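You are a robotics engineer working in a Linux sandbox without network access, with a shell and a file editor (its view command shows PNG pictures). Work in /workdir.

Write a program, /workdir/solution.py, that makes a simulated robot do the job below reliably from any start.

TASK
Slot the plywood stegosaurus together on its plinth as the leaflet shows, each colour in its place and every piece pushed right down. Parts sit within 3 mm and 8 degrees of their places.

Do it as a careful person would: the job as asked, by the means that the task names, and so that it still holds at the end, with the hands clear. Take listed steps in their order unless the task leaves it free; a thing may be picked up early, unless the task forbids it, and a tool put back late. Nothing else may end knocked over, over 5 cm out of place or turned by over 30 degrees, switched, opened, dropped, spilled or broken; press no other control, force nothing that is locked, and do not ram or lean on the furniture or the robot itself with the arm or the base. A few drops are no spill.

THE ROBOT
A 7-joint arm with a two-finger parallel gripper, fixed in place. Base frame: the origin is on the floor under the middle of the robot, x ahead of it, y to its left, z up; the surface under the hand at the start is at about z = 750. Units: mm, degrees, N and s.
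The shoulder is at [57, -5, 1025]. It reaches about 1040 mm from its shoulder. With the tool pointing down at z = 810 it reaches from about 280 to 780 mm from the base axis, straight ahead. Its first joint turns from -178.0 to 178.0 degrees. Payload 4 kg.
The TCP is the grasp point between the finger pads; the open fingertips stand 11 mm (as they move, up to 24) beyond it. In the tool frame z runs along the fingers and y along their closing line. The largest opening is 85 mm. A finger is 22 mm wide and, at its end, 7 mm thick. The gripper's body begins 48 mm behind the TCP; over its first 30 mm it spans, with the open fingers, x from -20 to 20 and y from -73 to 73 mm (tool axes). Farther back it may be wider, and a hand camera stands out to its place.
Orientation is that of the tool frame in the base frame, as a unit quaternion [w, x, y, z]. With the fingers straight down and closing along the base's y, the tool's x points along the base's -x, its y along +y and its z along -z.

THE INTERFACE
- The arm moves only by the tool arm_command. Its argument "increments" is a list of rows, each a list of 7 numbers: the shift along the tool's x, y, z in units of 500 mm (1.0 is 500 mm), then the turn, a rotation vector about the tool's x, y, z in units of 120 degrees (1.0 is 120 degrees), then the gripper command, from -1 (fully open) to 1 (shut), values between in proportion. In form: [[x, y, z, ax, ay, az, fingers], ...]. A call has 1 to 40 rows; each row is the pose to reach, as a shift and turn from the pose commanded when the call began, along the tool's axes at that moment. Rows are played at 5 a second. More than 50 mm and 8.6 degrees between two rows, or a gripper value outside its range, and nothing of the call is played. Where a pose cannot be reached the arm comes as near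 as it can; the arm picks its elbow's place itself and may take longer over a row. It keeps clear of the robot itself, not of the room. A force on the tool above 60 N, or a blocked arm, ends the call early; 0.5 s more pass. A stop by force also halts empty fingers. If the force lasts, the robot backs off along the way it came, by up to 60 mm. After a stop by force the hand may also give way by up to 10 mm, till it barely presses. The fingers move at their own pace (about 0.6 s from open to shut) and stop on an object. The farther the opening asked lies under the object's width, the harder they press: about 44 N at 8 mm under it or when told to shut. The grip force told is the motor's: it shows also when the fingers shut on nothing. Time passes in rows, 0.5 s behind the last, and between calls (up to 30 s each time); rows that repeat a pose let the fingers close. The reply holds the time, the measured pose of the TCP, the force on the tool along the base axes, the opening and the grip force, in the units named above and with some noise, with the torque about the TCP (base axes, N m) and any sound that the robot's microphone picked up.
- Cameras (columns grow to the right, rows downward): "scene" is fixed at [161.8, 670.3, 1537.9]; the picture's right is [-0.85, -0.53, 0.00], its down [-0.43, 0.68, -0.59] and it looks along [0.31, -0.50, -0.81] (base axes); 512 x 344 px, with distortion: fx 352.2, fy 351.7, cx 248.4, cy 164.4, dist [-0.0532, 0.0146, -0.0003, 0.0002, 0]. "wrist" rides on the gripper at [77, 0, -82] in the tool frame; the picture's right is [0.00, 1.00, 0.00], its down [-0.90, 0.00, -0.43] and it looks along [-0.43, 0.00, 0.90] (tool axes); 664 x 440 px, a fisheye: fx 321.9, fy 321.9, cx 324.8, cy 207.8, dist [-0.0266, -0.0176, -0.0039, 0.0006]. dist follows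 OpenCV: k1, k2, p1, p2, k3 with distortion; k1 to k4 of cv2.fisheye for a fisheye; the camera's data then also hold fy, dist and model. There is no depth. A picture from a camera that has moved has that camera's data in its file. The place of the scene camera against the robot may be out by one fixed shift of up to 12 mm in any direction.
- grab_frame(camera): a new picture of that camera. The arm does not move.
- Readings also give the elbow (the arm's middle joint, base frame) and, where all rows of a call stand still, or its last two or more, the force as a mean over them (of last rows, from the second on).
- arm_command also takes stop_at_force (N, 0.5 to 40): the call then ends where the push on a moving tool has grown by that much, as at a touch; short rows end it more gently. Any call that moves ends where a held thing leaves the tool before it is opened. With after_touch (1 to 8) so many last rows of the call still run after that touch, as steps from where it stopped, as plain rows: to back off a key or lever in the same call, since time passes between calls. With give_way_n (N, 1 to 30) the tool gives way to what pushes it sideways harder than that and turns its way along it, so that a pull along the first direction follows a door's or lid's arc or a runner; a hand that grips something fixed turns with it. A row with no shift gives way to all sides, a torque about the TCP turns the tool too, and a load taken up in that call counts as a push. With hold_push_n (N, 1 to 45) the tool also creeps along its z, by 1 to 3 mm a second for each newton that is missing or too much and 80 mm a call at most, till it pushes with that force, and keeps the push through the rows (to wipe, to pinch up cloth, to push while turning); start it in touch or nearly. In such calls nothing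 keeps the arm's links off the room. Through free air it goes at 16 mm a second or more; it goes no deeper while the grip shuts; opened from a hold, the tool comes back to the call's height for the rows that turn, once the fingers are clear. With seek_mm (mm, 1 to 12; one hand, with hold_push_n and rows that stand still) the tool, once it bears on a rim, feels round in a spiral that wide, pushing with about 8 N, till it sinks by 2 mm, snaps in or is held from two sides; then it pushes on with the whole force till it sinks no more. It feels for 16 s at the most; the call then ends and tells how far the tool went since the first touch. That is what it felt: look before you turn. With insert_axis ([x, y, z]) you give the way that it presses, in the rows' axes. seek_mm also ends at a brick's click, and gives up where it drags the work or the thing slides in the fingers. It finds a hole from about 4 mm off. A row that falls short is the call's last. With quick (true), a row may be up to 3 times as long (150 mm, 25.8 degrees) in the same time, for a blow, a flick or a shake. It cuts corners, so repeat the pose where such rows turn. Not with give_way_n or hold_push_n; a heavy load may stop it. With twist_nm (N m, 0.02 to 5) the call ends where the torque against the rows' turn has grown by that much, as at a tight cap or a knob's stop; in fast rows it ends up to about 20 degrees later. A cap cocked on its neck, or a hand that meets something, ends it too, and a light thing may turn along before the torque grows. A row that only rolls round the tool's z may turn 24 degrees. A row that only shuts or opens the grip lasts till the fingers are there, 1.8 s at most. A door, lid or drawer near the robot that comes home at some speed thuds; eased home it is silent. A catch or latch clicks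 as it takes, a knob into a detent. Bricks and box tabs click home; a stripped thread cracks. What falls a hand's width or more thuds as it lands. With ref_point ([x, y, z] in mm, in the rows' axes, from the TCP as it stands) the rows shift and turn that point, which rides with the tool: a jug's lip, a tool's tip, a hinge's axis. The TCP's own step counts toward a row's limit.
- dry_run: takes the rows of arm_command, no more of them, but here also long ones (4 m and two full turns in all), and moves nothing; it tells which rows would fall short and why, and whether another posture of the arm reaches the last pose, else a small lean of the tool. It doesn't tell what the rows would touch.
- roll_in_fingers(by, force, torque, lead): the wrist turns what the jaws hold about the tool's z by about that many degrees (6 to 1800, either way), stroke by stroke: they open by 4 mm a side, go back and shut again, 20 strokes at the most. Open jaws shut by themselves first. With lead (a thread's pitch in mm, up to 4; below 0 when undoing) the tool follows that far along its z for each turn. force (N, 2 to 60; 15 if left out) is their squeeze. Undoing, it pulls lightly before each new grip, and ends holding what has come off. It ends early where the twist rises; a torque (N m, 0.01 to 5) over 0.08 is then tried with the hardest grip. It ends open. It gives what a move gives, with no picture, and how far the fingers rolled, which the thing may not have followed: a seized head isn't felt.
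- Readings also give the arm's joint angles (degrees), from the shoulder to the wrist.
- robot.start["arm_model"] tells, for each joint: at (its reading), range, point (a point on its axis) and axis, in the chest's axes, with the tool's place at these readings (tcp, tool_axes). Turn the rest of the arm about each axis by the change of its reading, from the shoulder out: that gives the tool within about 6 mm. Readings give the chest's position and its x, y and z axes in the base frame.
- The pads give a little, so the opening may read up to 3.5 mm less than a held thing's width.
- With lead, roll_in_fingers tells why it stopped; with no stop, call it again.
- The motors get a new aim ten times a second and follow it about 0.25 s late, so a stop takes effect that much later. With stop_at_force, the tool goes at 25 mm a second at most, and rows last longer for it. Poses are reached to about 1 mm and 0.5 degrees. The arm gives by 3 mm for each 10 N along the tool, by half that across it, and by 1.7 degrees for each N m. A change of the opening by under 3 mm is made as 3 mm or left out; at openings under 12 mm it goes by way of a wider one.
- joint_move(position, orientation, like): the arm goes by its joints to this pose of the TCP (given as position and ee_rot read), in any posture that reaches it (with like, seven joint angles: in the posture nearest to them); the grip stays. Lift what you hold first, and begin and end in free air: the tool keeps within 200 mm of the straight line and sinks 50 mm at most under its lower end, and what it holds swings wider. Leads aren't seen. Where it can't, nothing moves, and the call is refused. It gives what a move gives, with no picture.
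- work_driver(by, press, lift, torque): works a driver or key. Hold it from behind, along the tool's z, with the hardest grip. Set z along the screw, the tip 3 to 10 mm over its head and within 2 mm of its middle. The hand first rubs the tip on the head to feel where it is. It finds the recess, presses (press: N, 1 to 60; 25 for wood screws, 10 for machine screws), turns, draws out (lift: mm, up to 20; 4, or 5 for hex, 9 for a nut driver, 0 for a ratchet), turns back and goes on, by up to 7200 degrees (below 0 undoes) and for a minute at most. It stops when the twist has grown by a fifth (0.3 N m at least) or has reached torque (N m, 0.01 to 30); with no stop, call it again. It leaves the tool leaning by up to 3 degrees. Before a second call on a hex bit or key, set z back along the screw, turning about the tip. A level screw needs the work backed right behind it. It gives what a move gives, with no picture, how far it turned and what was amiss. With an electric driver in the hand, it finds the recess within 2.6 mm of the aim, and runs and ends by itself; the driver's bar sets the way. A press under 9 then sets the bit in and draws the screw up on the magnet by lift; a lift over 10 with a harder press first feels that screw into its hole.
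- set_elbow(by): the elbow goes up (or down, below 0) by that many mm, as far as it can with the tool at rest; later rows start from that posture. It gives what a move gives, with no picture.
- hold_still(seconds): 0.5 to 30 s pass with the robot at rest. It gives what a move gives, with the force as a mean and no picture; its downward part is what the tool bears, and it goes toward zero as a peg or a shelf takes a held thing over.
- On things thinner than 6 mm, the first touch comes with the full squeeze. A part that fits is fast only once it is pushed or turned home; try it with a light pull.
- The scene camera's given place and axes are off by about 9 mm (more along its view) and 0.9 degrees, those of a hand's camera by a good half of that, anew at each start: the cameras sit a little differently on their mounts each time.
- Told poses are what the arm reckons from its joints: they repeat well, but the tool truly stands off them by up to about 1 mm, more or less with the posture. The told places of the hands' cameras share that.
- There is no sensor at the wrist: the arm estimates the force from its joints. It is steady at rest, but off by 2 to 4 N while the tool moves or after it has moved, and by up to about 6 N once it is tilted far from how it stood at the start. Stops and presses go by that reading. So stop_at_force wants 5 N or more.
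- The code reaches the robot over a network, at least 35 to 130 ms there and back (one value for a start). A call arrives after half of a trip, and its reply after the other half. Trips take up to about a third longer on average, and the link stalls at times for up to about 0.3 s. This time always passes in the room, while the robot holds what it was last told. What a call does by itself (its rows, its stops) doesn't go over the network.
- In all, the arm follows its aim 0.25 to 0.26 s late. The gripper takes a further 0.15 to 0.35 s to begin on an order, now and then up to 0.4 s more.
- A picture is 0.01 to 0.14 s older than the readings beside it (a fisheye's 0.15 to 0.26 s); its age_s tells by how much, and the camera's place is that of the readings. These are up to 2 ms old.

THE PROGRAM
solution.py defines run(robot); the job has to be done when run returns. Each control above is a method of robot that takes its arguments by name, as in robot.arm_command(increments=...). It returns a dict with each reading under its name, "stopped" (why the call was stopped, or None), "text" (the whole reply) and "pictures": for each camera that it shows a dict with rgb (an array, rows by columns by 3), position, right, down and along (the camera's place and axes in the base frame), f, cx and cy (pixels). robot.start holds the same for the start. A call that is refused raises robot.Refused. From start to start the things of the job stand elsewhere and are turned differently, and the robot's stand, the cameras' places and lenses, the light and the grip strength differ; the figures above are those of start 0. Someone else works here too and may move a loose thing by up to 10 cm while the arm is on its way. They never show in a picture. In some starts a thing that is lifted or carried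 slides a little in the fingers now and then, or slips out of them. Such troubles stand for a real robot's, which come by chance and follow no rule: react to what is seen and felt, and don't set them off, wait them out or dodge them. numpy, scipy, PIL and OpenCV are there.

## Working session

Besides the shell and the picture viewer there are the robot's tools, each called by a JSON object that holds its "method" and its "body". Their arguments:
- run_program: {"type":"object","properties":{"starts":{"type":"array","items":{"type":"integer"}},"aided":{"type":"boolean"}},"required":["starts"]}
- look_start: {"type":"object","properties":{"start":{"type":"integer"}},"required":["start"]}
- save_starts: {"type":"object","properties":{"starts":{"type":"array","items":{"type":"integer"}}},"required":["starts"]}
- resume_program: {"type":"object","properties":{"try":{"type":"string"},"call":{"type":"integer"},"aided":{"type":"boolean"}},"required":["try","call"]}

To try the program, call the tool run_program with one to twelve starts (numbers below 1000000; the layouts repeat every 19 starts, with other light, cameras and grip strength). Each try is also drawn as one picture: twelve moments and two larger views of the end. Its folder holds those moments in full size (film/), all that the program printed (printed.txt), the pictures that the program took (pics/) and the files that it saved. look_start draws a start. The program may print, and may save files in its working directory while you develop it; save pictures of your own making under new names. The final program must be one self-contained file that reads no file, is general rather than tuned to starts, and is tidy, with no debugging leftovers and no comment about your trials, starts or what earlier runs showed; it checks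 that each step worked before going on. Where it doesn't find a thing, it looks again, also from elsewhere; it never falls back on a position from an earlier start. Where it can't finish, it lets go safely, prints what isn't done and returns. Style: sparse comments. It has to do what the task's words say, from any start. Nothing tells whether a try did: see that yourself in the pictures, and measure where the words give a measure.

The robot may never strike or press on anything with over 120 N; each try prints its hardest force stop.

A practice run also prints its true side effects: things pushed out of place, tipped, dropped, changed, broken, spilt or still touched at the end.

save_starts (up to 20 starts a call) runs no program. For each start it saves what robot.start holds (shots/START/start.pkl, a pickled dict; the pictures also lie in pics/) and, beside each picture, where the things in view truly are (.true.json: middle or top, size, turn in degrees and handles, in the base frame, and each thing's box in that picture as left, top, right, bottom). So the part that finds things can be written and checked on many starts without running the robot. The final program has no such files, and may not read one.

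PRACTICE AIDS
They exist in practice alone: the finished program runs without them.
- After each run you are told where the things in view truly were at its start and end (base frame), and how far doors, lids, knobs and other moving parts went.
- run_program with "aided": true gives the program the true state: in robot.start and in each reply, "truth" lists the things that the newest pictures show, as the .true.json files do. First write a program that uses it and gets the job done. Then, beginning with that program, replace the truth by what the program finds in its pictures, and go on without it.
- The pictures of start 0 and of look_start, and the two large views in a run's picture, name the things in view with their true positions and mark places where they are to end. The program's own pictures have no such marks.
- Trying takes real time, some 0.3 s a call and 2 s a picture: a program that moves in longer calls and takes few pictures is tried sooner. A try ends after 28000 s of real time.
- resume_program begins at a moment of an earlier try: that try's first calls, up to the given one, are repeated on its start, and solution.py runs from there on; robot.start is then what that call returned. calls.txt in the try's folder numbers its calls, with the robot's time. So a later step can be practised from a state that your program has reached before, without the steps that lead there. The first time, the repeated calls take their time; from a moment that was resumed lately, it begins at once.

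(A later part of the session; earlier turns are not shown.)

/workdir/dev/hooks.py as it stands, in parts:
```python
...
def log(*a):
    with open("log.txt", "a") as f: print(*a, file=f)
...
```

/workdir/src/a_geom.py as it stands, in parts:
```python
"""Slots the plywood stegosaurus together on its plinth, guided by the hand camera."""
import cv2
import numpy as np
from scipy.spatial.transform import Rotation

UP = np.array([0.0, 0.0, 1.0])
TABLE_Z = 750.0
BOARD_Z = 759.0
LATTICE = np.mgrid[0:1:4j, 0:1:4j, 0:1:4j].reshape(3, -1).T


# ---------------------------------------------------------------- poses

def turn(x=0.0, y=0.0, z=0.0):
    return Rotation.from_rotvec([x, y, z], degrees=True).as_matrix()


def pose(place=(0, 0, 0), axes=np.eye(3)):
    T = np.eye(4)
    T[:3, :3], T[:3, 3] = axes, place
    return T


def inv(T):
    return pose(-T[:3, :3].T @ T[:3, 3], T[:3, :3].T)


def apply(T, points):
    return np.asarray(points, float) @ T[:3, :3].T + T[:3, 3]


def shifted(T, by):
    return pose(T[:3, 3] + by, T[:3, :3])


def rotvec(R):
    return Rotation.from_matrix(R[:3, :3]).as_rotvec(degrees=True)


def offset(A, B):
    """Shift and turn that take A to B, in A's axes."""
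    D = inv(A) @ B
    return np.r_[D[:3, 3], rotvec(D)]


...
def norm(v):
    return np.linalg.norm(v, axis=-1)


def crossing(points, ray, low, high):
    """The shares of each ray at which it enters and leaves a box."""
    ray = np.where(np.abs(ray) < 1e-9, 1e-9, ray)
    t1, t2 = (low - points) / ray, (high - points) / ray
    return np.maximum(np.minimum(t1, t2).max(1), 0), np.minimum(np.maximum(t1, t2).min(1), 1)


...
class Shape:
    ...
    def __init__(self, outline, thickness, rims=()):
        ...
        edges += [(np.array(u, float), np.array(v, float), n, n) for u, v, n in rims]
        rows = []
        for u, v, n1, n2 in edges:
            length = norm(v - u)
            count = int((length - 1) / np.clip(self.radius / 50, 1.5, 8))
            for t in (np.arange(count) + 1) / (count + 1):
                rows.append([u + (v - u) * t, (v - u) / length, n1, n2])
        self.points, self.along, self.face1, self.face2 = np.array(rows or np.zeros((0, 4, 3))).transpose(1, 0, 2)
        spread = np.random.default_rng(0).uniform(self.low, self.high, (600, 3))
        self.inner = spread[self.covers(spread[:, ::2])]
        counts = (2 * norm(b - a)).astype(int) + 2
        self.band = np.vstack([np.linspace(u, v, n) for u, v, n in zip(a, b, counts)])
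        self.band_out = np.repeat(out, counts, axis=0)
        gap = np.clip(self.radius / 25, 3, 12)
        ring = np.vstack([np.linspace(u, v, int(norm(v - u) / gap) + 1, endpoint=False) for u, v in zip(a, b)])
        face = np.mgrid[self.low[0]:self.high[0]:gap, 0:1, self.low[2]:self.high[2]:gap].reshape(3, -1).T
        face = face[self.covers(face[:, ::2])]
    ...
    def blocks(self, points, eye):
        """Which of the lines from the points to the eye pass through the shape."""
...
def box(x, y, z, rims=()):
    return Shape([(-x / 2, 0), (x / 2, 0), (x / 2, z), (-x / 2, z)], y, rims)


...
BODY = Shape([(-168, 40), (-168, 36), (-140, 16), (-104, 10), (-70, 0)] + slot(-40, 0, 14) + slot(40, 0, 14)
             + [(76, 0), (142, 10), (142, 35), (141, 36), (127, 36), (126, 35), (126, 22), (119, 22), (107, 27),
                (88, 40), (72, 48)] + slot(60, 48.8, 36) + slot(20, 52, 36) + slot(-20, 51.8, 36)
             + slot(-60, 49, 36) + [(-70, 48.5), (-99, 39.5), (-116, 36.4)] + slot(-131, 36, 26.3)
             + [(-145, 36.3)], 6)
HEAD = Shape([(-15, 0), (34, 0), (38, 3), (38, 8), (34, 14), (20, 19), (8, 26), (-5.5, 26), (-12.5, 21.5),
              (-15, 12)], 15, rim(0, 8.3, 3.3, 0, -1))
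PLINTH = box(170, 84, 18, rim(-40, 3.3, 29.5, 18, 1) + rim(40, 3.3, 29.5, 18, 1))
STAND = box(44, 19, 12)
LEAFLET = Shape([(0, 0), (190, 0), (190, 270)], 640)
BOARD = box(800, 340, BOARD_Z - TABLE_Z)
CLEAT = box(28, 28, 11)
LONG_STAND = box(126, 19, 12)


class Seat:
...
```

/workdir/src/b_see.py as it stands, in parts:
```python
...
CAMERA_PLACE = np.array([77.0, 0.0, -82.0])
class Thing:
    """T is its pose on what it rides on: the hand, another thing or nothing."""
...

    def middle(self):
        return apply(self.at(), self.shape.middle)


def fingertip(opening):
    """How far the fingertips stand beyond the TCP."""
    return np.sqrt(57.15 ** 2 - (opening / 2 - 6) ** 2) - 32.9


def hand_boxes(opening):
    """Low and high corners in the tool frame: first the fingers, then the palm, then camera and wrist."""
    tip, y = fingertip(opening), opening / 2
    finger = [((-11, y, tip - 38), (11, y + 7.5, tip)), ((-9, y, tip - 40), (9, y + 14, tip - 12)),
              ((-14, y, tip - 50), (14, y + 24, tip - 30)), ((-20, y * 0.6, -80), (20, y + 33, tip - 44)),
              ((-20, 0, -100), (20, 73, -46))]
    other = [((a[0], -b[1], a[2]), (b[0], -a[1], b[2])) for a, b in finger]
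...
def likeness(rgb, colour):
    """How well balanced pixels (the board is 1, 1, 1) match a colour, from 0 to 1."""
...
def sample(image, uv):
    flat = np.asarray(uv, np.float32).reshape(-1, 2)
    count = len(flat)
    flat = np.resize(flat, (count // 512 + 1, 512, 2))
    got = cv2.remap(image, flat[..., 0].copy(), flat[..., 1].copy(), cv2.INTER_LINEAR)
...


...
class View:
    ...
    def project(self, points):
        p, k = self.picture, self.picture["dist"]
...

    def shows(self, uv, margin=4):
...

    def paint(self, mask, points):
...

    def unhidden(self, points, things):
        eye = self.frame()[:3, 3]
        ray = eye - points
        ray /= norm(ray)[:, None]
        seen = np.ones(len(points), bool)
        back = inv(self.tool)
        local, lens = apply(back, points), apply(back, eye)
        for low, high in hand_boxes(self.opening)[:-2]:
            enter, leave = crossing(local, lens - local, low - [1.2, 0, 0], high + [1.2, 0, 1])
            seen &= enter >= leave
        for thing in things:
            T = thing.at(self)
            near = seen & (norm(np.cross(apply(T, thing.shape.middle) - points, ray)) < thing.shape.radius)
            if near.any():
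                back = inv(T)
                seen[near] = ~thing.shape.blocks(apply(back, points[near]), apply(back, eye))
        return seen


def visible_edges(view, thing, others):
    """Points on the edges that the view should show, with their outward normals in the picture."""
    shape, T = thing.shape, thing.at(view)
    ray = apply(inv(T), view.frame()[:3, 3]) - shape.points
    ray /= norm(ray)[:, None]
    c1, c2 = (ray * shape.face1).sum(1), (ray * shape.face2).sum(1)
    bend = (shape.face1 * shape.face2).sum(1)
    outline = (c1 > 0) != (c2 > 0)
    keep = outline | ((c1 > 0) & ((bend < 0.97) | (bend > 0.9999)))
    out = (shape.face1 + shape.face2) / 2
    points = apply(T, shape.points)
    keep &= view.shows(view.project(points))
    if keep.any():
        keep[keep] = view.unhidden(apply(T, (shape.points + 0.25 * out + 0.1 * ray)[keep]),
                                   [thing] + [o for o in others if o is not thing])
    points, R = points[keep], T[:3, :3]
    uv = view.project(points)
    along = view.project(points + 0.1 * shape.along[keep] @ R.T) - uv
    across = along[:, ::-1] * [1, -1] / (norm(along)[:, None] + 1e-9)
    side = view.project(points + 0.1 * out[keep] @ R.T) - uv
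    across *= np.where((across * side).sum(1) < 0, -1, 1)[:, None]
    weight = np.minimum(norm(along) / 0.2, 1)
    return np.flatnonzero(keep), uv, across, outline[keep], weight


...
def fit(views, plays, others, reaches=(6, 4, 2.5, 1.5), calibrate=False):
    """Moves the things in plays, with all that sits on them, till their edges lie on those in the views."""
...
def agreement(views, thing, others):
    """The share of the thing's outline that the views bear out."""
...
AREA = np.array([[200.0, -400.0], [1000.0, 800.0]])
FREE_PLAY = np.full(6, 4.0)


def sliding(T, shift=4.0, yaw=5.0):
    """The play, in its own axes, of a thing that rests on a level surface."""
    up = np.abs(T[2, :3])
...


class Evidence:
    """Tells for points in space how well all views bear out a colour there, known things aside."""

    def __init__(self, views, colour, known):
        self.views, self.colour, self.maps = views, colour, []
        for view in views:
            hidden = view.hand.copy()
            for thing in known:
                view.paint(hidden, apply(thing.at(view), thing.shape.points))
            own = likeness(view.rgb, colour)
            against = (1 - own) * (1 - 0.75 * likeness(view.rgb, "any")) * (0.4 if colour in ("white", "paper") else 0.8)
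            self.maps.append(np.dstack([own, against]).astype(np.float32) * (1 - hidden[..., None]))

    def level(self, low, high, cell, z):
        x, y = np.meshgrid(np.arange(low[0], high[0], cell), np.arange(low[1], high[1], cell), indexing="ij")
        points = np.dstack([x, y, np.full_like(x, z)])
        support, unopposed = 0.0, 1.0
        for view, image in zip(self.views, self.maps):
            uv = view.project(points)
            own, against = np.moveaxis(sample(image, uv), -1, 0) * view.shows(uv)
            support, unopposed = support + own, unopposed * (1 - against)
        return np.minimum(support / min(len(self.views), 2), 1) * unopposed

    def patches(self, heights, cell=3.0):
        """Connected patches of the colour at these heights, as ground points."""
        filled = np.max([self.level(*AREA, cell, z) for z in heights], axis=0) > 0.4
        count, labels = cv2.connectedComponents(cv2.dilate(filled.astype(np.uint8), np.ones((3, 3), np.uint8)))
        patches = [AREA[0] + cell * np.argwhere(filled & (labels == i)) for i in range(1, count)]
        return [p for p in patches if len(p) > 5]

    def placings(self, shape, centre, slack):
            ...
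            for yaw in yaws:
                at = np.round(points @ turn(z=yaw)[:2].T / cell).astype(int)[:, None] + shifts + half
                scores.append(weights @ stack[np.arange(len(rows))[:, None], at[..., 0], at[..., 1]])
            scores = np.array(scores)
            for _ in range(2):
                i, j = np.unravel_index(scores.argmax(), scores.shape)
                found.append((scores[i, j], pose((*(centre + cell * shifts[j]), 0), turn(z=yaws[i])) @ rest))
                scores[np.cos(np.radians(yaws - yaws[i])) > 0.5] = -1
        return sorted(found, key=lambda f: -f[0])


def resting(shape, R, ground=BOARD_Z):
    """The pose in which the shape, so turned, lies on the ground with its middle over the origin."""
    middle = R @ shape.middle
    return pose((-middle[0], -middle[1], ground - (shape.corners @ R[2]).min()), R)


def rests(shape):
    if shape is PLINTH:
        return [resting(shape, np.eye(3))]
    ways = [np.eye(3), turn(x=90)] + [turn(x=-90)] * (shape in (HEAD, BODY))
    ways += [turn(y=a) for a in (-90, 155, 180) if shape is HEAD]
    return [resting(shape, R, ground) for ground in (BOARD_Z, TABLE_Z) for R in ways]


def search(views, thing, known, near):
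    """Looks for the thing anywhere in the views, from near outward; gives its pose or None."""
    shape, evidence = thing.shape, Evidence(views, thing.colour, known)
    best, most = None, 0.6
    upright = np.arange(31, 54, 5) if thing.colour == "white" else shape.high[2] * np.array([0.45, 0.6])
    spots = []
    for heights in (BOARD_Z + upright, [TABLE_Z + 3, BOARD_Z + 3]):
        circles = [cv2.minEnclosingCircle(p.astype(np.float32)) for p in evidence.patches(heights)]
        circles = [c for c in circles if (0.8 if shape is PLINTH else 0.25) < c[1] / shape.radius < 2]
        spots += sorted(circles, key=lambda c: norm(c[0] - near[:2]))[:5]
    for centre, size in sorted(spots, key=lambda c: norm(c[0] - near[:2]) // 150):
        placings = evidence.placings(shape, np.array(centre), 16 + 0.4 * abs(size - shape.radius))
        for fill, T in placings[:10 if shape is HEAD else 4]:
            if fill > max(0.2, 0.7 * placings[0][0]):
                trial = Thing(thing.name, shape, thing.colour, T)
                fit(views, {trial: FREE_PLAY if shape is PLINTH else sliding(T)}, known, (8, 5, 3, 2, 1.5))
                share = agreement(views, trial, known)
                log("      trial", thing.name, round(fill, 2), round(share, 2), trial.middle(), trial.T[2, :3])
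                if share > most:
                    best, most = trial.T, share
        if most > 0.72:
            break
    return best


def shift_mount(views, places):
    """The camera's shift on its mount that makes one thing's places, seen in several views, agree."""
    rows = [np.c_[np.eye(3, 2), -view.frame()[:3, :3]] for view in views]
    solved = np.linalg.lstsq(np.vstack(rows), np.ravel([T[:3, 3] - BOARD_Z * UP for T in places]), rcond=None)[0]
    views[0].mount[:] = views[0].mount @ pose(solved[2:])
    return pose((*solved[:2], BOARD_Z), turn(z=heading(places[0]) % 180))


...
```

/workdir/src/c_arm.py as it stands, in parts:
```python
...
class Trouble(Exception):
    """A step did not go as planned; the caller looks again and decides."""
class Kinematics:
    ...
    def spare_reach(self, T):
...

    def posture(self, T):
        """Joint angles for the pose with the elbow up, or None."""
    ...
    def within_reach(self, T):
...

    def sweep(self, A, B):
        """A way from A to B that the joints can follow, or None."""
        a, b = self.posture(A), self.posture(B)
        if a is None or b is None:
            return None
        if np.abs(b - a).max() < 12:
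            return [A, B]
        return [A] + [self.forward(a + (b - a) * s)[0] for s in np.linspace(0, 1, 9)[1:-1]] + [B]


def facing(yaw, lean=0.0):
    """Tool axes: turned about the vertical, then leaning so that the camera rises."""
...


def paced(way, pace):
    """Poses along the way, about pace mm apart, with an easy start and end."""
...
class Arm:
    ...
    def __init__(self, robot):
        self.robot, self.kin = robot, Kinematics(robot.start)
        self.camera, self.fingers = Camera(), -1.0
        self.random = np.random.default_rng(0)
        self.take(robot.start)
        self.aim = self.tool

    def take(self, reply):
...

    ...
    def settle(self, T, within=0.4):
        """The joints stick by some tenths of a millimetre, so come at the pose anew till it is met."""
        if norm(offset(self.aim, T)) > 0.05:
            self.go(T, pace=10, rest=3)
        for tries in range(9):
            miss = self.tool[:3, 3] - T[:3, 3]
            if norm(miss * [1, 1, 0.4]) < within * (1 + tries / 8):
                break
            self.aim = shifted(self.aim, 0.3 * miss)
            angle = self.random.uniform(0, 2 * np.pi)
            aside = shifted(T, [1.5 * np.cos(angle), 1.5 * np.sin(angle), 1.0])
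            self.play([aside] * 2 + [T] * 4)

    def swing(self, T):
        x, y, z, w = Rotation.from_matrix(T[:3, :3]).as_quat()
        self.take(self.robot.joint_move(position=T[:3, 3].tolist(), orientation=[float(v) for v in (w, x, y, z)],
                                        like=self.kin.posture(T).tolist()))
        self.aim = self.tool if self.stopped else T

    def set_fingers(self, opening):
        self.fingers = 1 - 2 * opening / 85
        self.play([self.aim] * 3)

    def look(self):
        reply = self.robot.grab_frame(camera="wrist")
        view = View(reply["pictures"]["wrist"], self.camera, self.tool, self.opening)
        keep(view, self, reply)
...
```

```bash
cd /workdir; cp -r src src_011; python - <<'EOF'
import re
p='src/a_geom.py'; s=open(p).read()
s=s.replace('''import cv2
import numpy as np
from scipy.spatial.transform import Rotation
''','''from itertools import product

import cv2
import numpy as np
from scipy import ndimage
from scipy.spatial.transform import Rotation
''')
s=s.replace('''LATTICE = np.mgrid[0:1:4j, 0:1:4j, 0:1:4j].reshape(3, -1).T
''','''LATTICE = np.mgrid[0:1:4j, 0:1:4j, 0:1:4j].reshape(3, -1).T
CORNERS = np.mgrid[0:2, 0:2, 0:2].reshape(3, -1).T
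RANDOM = np.random.default_rng(0)
''')
s=s.replace("spread = np.random.default_rng(0).uniform(","spread = RANDOM.uniform(")
s=s.replace('''BOARD = box(800, 340, BOARD_Z - TABLE_Z)
CLEAT = box(28, 28, 11)
LONG_STAND = box(126, 19, 12)
''','''BOARD_HALF = np.array([400.0, 170.0])
''').replace('''STAND = box(44, 19, 12)
''','''CLEAT = box(28, 28, 11)
STAND = box(44, 19, 12)
LONG_STAND = box(126, 19, 12)
''')
open(p,'w').write(s)

p='src/b_see.py'; s=open(p).read()
s=s.replace('''    def middle(self):
        return apply(self.at(), self.shape.middle)

''','''    def middle(self):
        return apply(self.at(), self.shape.middle)


def unblocked(points, eye, things, view=None):
    ray = (eye - points) / norm(eye - points)[:, None]
    seen = np.ones(len(points), bool)
    for thing in things:
        T = thing.at(view)
        near = seen & (norm(np.cross(apply(T, thing.shape.middle) - points, ray)) < thing.shape.radius)
        if near.any():
            seen[near] = ~thing.shape.blocks(apply(inv(T), points[near]), apply(inv(T), eye))
    return seen

''')
a=s.index("    def unhidden("); b=s.index("def visible_edges")
s=s[:a]+'''    def unhidden(self, points, things):
        eye = self.frame()[:3, 3]
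        seen = unblocked(points, eye, things, self)
        local, lens = apply(inv(self.tool), points), apply(inv(self.tool), eye)
        for low, high in hand_boxes(self.opening)[:-2]:
            enter, leave = crossing(local, lens - local, low - [1.2, 0, 0], high + [1.2, 0, 1])
            seen &= enter >= leave
        return seen


'''+s[b:]
a=s.index("class Evidence"); b=s.index("    def level(")
s=s[:a]+'''class Evidence:
    """Tells for points in space how well all views bear out a colour there. The known things hide what is
    behind them; with on_top, the colour counts where it is seen on them."""

    def __init__(self, views, colour, known, on_top=False):
        self.views, self.colour, self.maps = views, colour, []
        pale = colour in ("white", "paper")
        for view in views:
            hidden, taken = view.hand.copy(), view.hand.copy()
            for thing in known:
                for mask in [hidden] + [taken] * (pale or thing.colour == colour or not on_top):
                    view.paint(mask, apply(thing.at(view), thing.shape.points))
            own = likeness(view.rgb, colour)
            against = (1 - own) * (1 - 0.75 * likeness(view.rgb, "any")) * (0.4 if pale else 0.8)
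            self.maps.append(np.dstack([own * (1 - taken), against * (1 - hidden)]).astype(np.float32))

    def at(self, points):
        """For each view, how much speaks for and against the colour at the points."""
        for view, image in zip(self.views, self.maps):
            uv = view.project(points)
            yield np.moveaxis(sample(image, uv), -1, 0) * view.shows(uv)

'''+s[b:]
s=s.replace('''        points = np.dstack([x, y, np.full_like(x, z)])
        support, unopposed = 0.0, 1.0
        for view, image in zip(self.views, self.maps):
            uv = view.project(points)
            own, against = np.moveaxis(sample(image, uv), -1, 0) * view.shows(uv)
''','''        support, unopposed = 0.0, 1.0
        for own, against in self.at(np.dstack([x, y, np.full_like(x, z)])):
''')
s=s.replace('''        return sorted(found, key=lambda f: -f[0])

''','''        return sorted(found, key=lambda f: -f[0])

    def lumps(self, near, span, cell=4.0):
        """The middles of the largest lumps of the colour in the space about near."""
        low = np.r_[near[:2] - span, TABLE_Z + 2]
        filled = np.dstack([self.level(low, low + 2 * span, cell, z) for z in low[2] + cell * np.arange(42)]) > 0.5
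        labels = ndimage.label(filled, np.ones((3, 3, 3)))[0]
        sizes = np.bincount(labels.ravel())[1:]
        return [low + cell * np.argwhere(labels == i + 1).mean(0) for i in np.argsort(-sizes)[:3] if sizes[i] > 8]

    def attitudes(self, shape, centre):
        """Poses, turned any way, in which the shape covers the most of the colour about the centre."""
        rays = np.array([view.frame()[:3, 3] - centre for view in self.views])
        rays /= norm(rays)[:, None]

        def cover(turns, places):
            R = turns.as_matrix()
            points = (shape.inner[:70] - shape.centre) @ R.transpose(0, 2, 1) + places[:, None]
            face = np.minimum(np.abs(rays @ R[:, :, 1].T), 1)
            area = face + 2 * shape.half / shape.radius * np.sqrt(1 - face ** 2)
            fill = np.array([(own - against - 0.1).mean(1) for own, against in self.at(points)])
            return (area * fill).mean(0) - 0.02 * np.maximum(TABLE_Z - points[..., 2].min(1), 0)

        turns = Rotation.from_quat(RANDOM.normal(size=(4000, 4)))
        places = centre + RANDOM.normal(0, 0.06 * shape.radius, (4000, 3))
        kept = np.argsort(-cover(turns, places))[:48]
        for spread in np.geomspace(14, 1.5, 10):
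            noise = RANDOM.normal(0, spread, (48 * 24, 6)) * (np.arange(48 * 24) % 24 > 0)[:, None]
            turns = Rotation.from_rotvec(noise[:, :3], degrees=True) * turns[np.repeat(kept, 24)]
            places = places[np.repeat(kept, 24)] + noise[:, 3:] * shape.radius / 150
            scores = cover(turns, places)
            kept = scores.reshape(48, 24).argmax(1) + 24 * np.arange(48)
        found = []
        for i in sorted(kept, key=lambda i: -scores[i]):
            T = pose(places[i], turns[i].as_matrix()) @ pose(-shape.centre)
            if scores[i] > 0.7 * scores.max() and all(norm(rotvec(inv(T) @ other)) > 15 for other in found):
                found.append(T)
        return found[:10]

''')
a=s.index("def search("); b=s.index("def shift_mount")
s=s[:a]+'''def tried(views, thing, known, T, play):
    """The agreement and pose that a fit from T ends with."""
    trial = Thing(thing.name, thing.shape, thing.colour, T)
    fit(views, {trial: play}, known, WIDE)
    share = agreement(views, trial, known)
    log("      trial", thing.name, round(share, 2), trial.middle(), trial.T[2, :3])
    return share, trial.T


def search(views, thing, known, near, span=0.0):
    """Looks for the thing at rest anywhere in the views, from near outward, then for it tilted or lodged
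    within span of near; gives its pose or None."""
    shape, evidence = thing.shape, Evidence(views, thing.colour, known)
    upright = np.arange(31, 54, 5) if thing.colour == "white" else shape.high[2] * np.array([0.45, 0.6])
    spots, found = [], [(0.6, None)]
    for heights in (BOARD_Z + upright, [TABLE_Z + 3, BOARD_Z + 3]):
        circles = [cv2.minEnclosingCircle(p.astype(np.float32)) for p in evidence.patches(heights)]
        circles = [c for c in circles if (0.8 if shape is PLINTH else 0.25) < c[1] / shape.radius < 2]
        spots += sorted(circles, key=lambda c: norm(c[0] - near[:2]))[:5]
    for centre, size in sorted(spots, key=lambda c: norm(c[0] - near[:2]) // 150):
        placings = evidence.placings(shape, np.array(centre), 16 + 0.4 * abs(size - shape.radius))
        found += [tried(views, thing, known, T, FREE_PLAY if shape is PLINTH else sliding(T))
                  for fill, T in placings[:10 if shape is HEAD else 4] if fill > max(0.2, 0.7 * placings[0][0])]
        if max(share for share, _ in found) > 0.72:
            break
    if span and max(share for share, _ in found) < 0.85:
        evidence = Evidence(views, thing.colour, known, on_top=True)
        for centre in evidence.lumps(near, span):
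            for T in evidence.attitudes(shape, centre):
                share, T = tried(views, thing, known, T, 2 * FREE_PLAY)
                found.append((share - 0.05, T))
            if max(share for share, _ in found) > 0.72:
                break
    return max(found, key=lambda f: f[0])[1]


'''+s[b:]
s=s.replace("FREE_PLAY = np.full(6, 4.0)\n","FREE_PLAY = np.full(6, 4.0)\nWIDE = (8, 5, 3, 2, 1.5)\n")
open(p,'w').write(s)

p='src/c_arm.py'; s=open(p).read()
s=s.replace('''        a, b = self.posture(A), self.posture(B)
        if a is None''','''        if norm(offset(A, B)) < 1:
            return [A, B]
        a, b = self.posture(A), self.posture(B)
        if a is None''')
s=s.replace("        self.random = np.random.default_rng(0)\n","").replace("self.random.uniform","RANDOM.uniform")
a=s.index("    def swing("); b=s.index("    def set_fingers")
s=s[:a]+'''    def swing(self, T):
        """Goes there by the joints, ending with the elbow on top; tells whether it did."""
        like, quat = self.kin.posture(T), np.roll(Rotation.from_matrix(T[:3, :3]).as_quat(), 1)
        if like is None:
            return False
        try:
            self.take(self.robot.joint_move(position=T[:3, 3].tolist(), orientation=quat.tolist(), like=like.tolist()))
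        except self.robot.Refused:
            return False
        self.aim = self.tool if self.stopped else T
        return not self.stopped

'''+s[b:]
open(p,'w').write(s)
EOF
cat > src/d_plan.py <<'EOF'


# ---------------------------------------------------------------- planning

APPROACH = 50.0
HOVER = 20.0
GAPE = 13.0
HALF_TURN = pose(axes=turn(z=180))


def box_gap(points, low, high):
    out = np.maximum(low - points, points - high)
    return (norm(np.maximum(out, 0)) + np.minimum(out.max(-1), 0)).min(initial=30.0)


def upward(line):
    """The direction nearest to straight up that is square to the line."""
    up = UP - line * line[2]
    return up / norm(up)


def backed(T, by):
    """The tool drawn back upward in the plane of its pads."""
    return shifted(T, by * upward(T[:3, 1]))


class Room:
    """What the hand and its load have to keep clear of."""

    def __init__(self, things, board, kin):
        self.things, self.board, self.kin = things, board, kin
        self.points = np.vstack([np.zeros((0, 3))] + [apply(t.at(), t.shape.skin) for t in things])

    def off_board(self, points):
        return (np.abs(apply(inv(self.board), points)[..., :2]) - BOARD_HALF).max(-1)

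    def height(self, points):
        return (points[..., 2] - np.where(self.off_board(points) < 5, BOARD_Z, TABLE_Z)).min()

    def hand_height(self, T, opening):
        boxes = hand_boxes(opening)
        return self.height(apply(T, np.where(CORNERS[:, None], boxes[:, 1], boxes[:, 0])))

    def gap_round(self, shape, T):
        return box_gap(apply(inv(T), self.points), shape.low, shape.high)

    def clearance(self, T, opening, held=None):
        boxes = hand_boxes(opening)
        local = apply(inv(T), self.points)
        near = local[((local > boxes[:, 0].min(0) - 30) & (local < boxes[:, 1].max(0) + 30)).all(1)]
        gap = min(box_gap(near[:, None], boxes[:, 0], boxes[:, 1]), self.hand_height(T, opening))
        if held:
            gap = min(gap, self.gap_round(held.shape, T @ held.T), self.height(apply(T @ held.T, held.shape.corners)))
        return gap

    def route(self, A, B, opening, held=None):
        """The lowest clear way from A to B, as stretches to be run one after another."""
        ends = [(T[:3, 3], self.clearance(T, opening, held)) for T in (A, B)]

        def clear(T, margin):
            wanted = min([margin] + [gap + 0.2 * norm(T[:3, 3] - place) for place, gap in ends])
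            return self.clearance(T, opening, held) > wanted - 1.5

        for margin, height in product((HOVER, 12, 6, 2.5), np.arange(min(A[2, 3], B[2, 3]), 1160, 15)):
            a, b = (self.kin.within_reach(shifted(T, UP * max(height - T[2, 3], 0))) for T in (A, B))
            across = self.kin.sweep(a, b)
            if across and all(clear(T, m) for way, m in ((across, HOVER), ([A, a], margin), ([b, B], margin))
                              for T in paced(way, 20)):
                return [way for way in ([A, a], across, [b, B]) if norm(offset(way[0], way[-1])) > 0.01]
        raise Trouble("no clear way")

    def strain(self, T, width, rise):
        """What speaks against gripping at this pose and rising from it; inf where it can't be done."""
        gap = self.clearance(T, width + GAPE)
        if gap < 0.7 or self.kin.spare_reach(shifted(T, UP * rise)) < 12:
            return np.inf
        gap = min(gap, *(self.clearance(backed(T, rise * share), width + GAPE) for share in (0.3, 0.6, 1)))
        q = self.kin.posture(T)
        if gap < 0.7 or q is None or abs(q[6]) > 160 or self.clearance(T, width + 3) < 0.3:
            return np.inf
        return max(3.5 - gap, 0) + max(abs(q[6]) - 115, 0) / 12

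    def vantage(self, point, azimuth, distance):
        """A clear tool pose that shows the point aslant from that side, or None."""
        for farther in (0, 35, 70, 110):
            eye = point + (distance + farther) * turn(z=azimuth) @ turn(y=38) @ UP
            options = []
            for yaw in (90, 180, 270):
                R = turn(z=azimuth) @ turn(y=15) @ facing(yaw, 15)
                T = pose(eye - R @ CAMERA_PLACE, R)
                q = self.kin.posture(T) if min(self.clearance(T, opening) for opening in (19, 85)) > 25 else None
                if q is not None and abs(q[6]) < 150:
                    options.append((abs(q[6]) + 60 * (yaw == 180), T))
            if options:
                return min(options, key=lambda o: o[0])[1]
        return None

    def vantages(self, points, face, distance, but=None):
        """Tool poses that show the points, each from a side unlike those before."""
        point, sides = points.mean(0), {}
        for azimuth in range(0, 360, 30):
            ray = turn(z=azimuth) @ turn(y=38) @ UP
            seen = unblocked(points, point + distance * ray, [t for t in self.things if t is not but]).mean()
            sides[azimuth] = (seen + 0.05) * (1 + abs(ray @ face)) * (1 - 0.1 * ray[0])
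        while sides:
            azimuth = max(sides, key=sides.get)
            del sides[azimuth]
            T = self.vantage(point, azimuth, distance)
            if T is not None:
                yield T
                sides = {a: worth * (0.2 + abs(np.sin(np.radians(a - azimuth) / 2))) for a, worth in sides.items()}

    def free_spots(self, near):
        """Places on the board with room about them, well within reach."""
        grid = apply(self.board, np.mgrid[-330:331:55, -125:126:50, 0:1].reshape(3, -1).T)[:, :2]
        room = np.array([norm(self.points[:, :2] - spot).min() for spot in grid])
        worth = np.minimum(room, 100) - 0.08 * norm(grid - near[:2]) - 0.5 * np.maximum(abs(norm(grid) - 540) - 90, 0)
        return grid[np.argsort(-worth)[:6]]


def face_grip(shape, floor, side, lean):
    """The tool's pose on an upright piece, with the pads on its faces."""
    R = facing(side, lean)
    tips = np.array([shape.centre[0] + 8 * R[0, 2], 0, floor + 11 * abs(R[2, 0])])
    return pose(tips - fingertip(2 * shape.half) * R[:, 2], R)


def seating_grip(T, seat, goal, now, then):
    """The best grip and half turn that take an upright piece from T to the goal, with their cost."""
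    shape, best = seat.shape, (np.inf, None, None)
    flips = [np.eye(4)] + [HALF_TURN] * (shape not in (HEAD, BODY))
    # from the snout's side the camera would see nothing of the neck
    for lean, side in product((0, 10, -10, 20, 30, -20, 40, -30, 50, -40), (0,) if shape is HEAD else (0, 180)):
        cost = max(lean / 10, -lean / 7)
        if cost < best[0] and T[2, 2] > 0.97:
            G = face_grip(shape, seat.floor, side, lean)
            taking = cost + now.strain(T @ G, 2 * shape.half, APPROACH)
            for flip in flips:
                if taking < best[0]:
                    total = taking + then.strain(goal @ flip @ G, 2 * shape.half, seat.travel + HOVER + 10)
                    total += norm(rotvec(inv(T) @ goal @ flip)) / 400
                    best = min(best, (total, G, flip), key=lambda b: b[0])
    return best


def pinches(shape, up):
    """Closing lines on the shape, each with the two patches that the pads would meet."""
    y = np.array([0.0, shape.half, 0.0])
    flat, highest = shape.inner * [1, 0, 1], shape.band[(shape.band @ up).argmax()]
    for share in (0, 0.4, 0.8):
        patch = flat[np.argsort(norm(flat - shape.centre - share * (highest - shape.centre)))[:12]]
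        yield y / shape.half, [patch + y, patch - y]
    for angle in (np.degrees(np.arctan2(up[0], up[2])), *range(0, 180, 15)):
        line, _, along = turn(y=angle).T
        reach = shape.band @ line
        ends = [shape.band[reach > reach.max() - 0.7], shape.band[reach < reach.min() + 0.7]]
        skew = max((end @ along).min() for end in ends) - min((end @ along).max() for end in ends)
        if skew < 0.1 * np.ptp(reach) < 0.1 * (85 - GAPE):
            yield line, [np.vstack([end + share * y for share in np.linspace(-1, 1, 5)]) for end in ends]


def loose_grips(shape, T, room):
    """Grips on a piece that lies anyhow, each as cost, tool pose on the piece and width."""
    for line, patches in pinches(shape, T[2, :3]):
        y = T[:3, :3] @ line
        if abs(y[2]) > 0.8:
            continue
        up = upward(y)
        frame = np.array([np.cross(y, up), y, up]).T
        width = (patches[0] @ line).max() - (patches[1] @ line).min()
        middle, tip = (patches[0].mean(0) + patches[1].mean(0)) / 2, fingertip(width)
        for side, lean, aside in product((0, 180), (0, -15, 15, -28, 30, 45, 62), (0, -6, 6, -11, 11, -15, 15)):
            R = frame @ facing(side, lean)
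            tool = pose(apply(T, middle) + frame @ [aside, 0, -10] - R @ [np.clip(-lean / 2, -11, 11), 0, tip], R)
            tool = backed(tool, max(0.9 - room.hand_height(tool, width), 0) / up[2])
            G = inv(T) @ tool
            on_pad = [apply(inv(G), patch) for patch in patches]
            depths = [np.minimum(11 - np.abs(p[:, 0]), tip - p[:, 2]) for p in on_pad]
            depth = min(d.max() for d in depths)
            if depth > 2.4:
                lever = norm(np.cross(middle - shape.centre, line))
                yield 6 / depth + abs(lean) / 40 + lever / 20 + 2 * abs(y[2]) + width / 40, G, width


def placements(shape, rest, grips, room, spots):
    """Ways to set a piece down in that rest with one of the grips, each as cost, place, grip and width."""
    grips = [(cost, G, width) for cost, G, width in grips if (rest @ G)[2, 2] < -0.42 and abs((rest @ G)[2, 1]) < 0.4]
    found = []
    for (rank, spot), yaw in product(enumerate(spots), range(0, 360, 30)):
        place = pose((*spot, 0), turn(z=yaw)) @ rest
        if room.gap_round(shape, place) > 15 and room.off_board(apply(place, shape.corners)).max() < -5:
            found += [(cost + rank / 5 + room.strain(place @ G, width, APPROACH), place, G, width)
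                      for cost, G, width in grips[:4]]
    return sorted((f for f in found if f[0] < np.inf), key=lambda f: f[0])


def regrasp(shape, T, room, spots, suits, steps):
    """The first of so many steps that stand a piece upright where it suits, as place, grip and width; or None."""
    grips, taken = sorted(loose_grips(shape, T, room), key=lambda g: g[0]), {}
    for rest in rests(shape)[:1 if steps == 1 else 3 if shape in (HEAD, BODY) else 2]:
        rest_options = [rest] + [rest @ HALF_TURN] * (shape not in (HEAD, BODY) and steps > 1)
        usable = []
        for (i, (cost, G, width)), way in product(enumerate(grips), rest_options):
            pass
    return None
EOF
```

```text
(no output)
```

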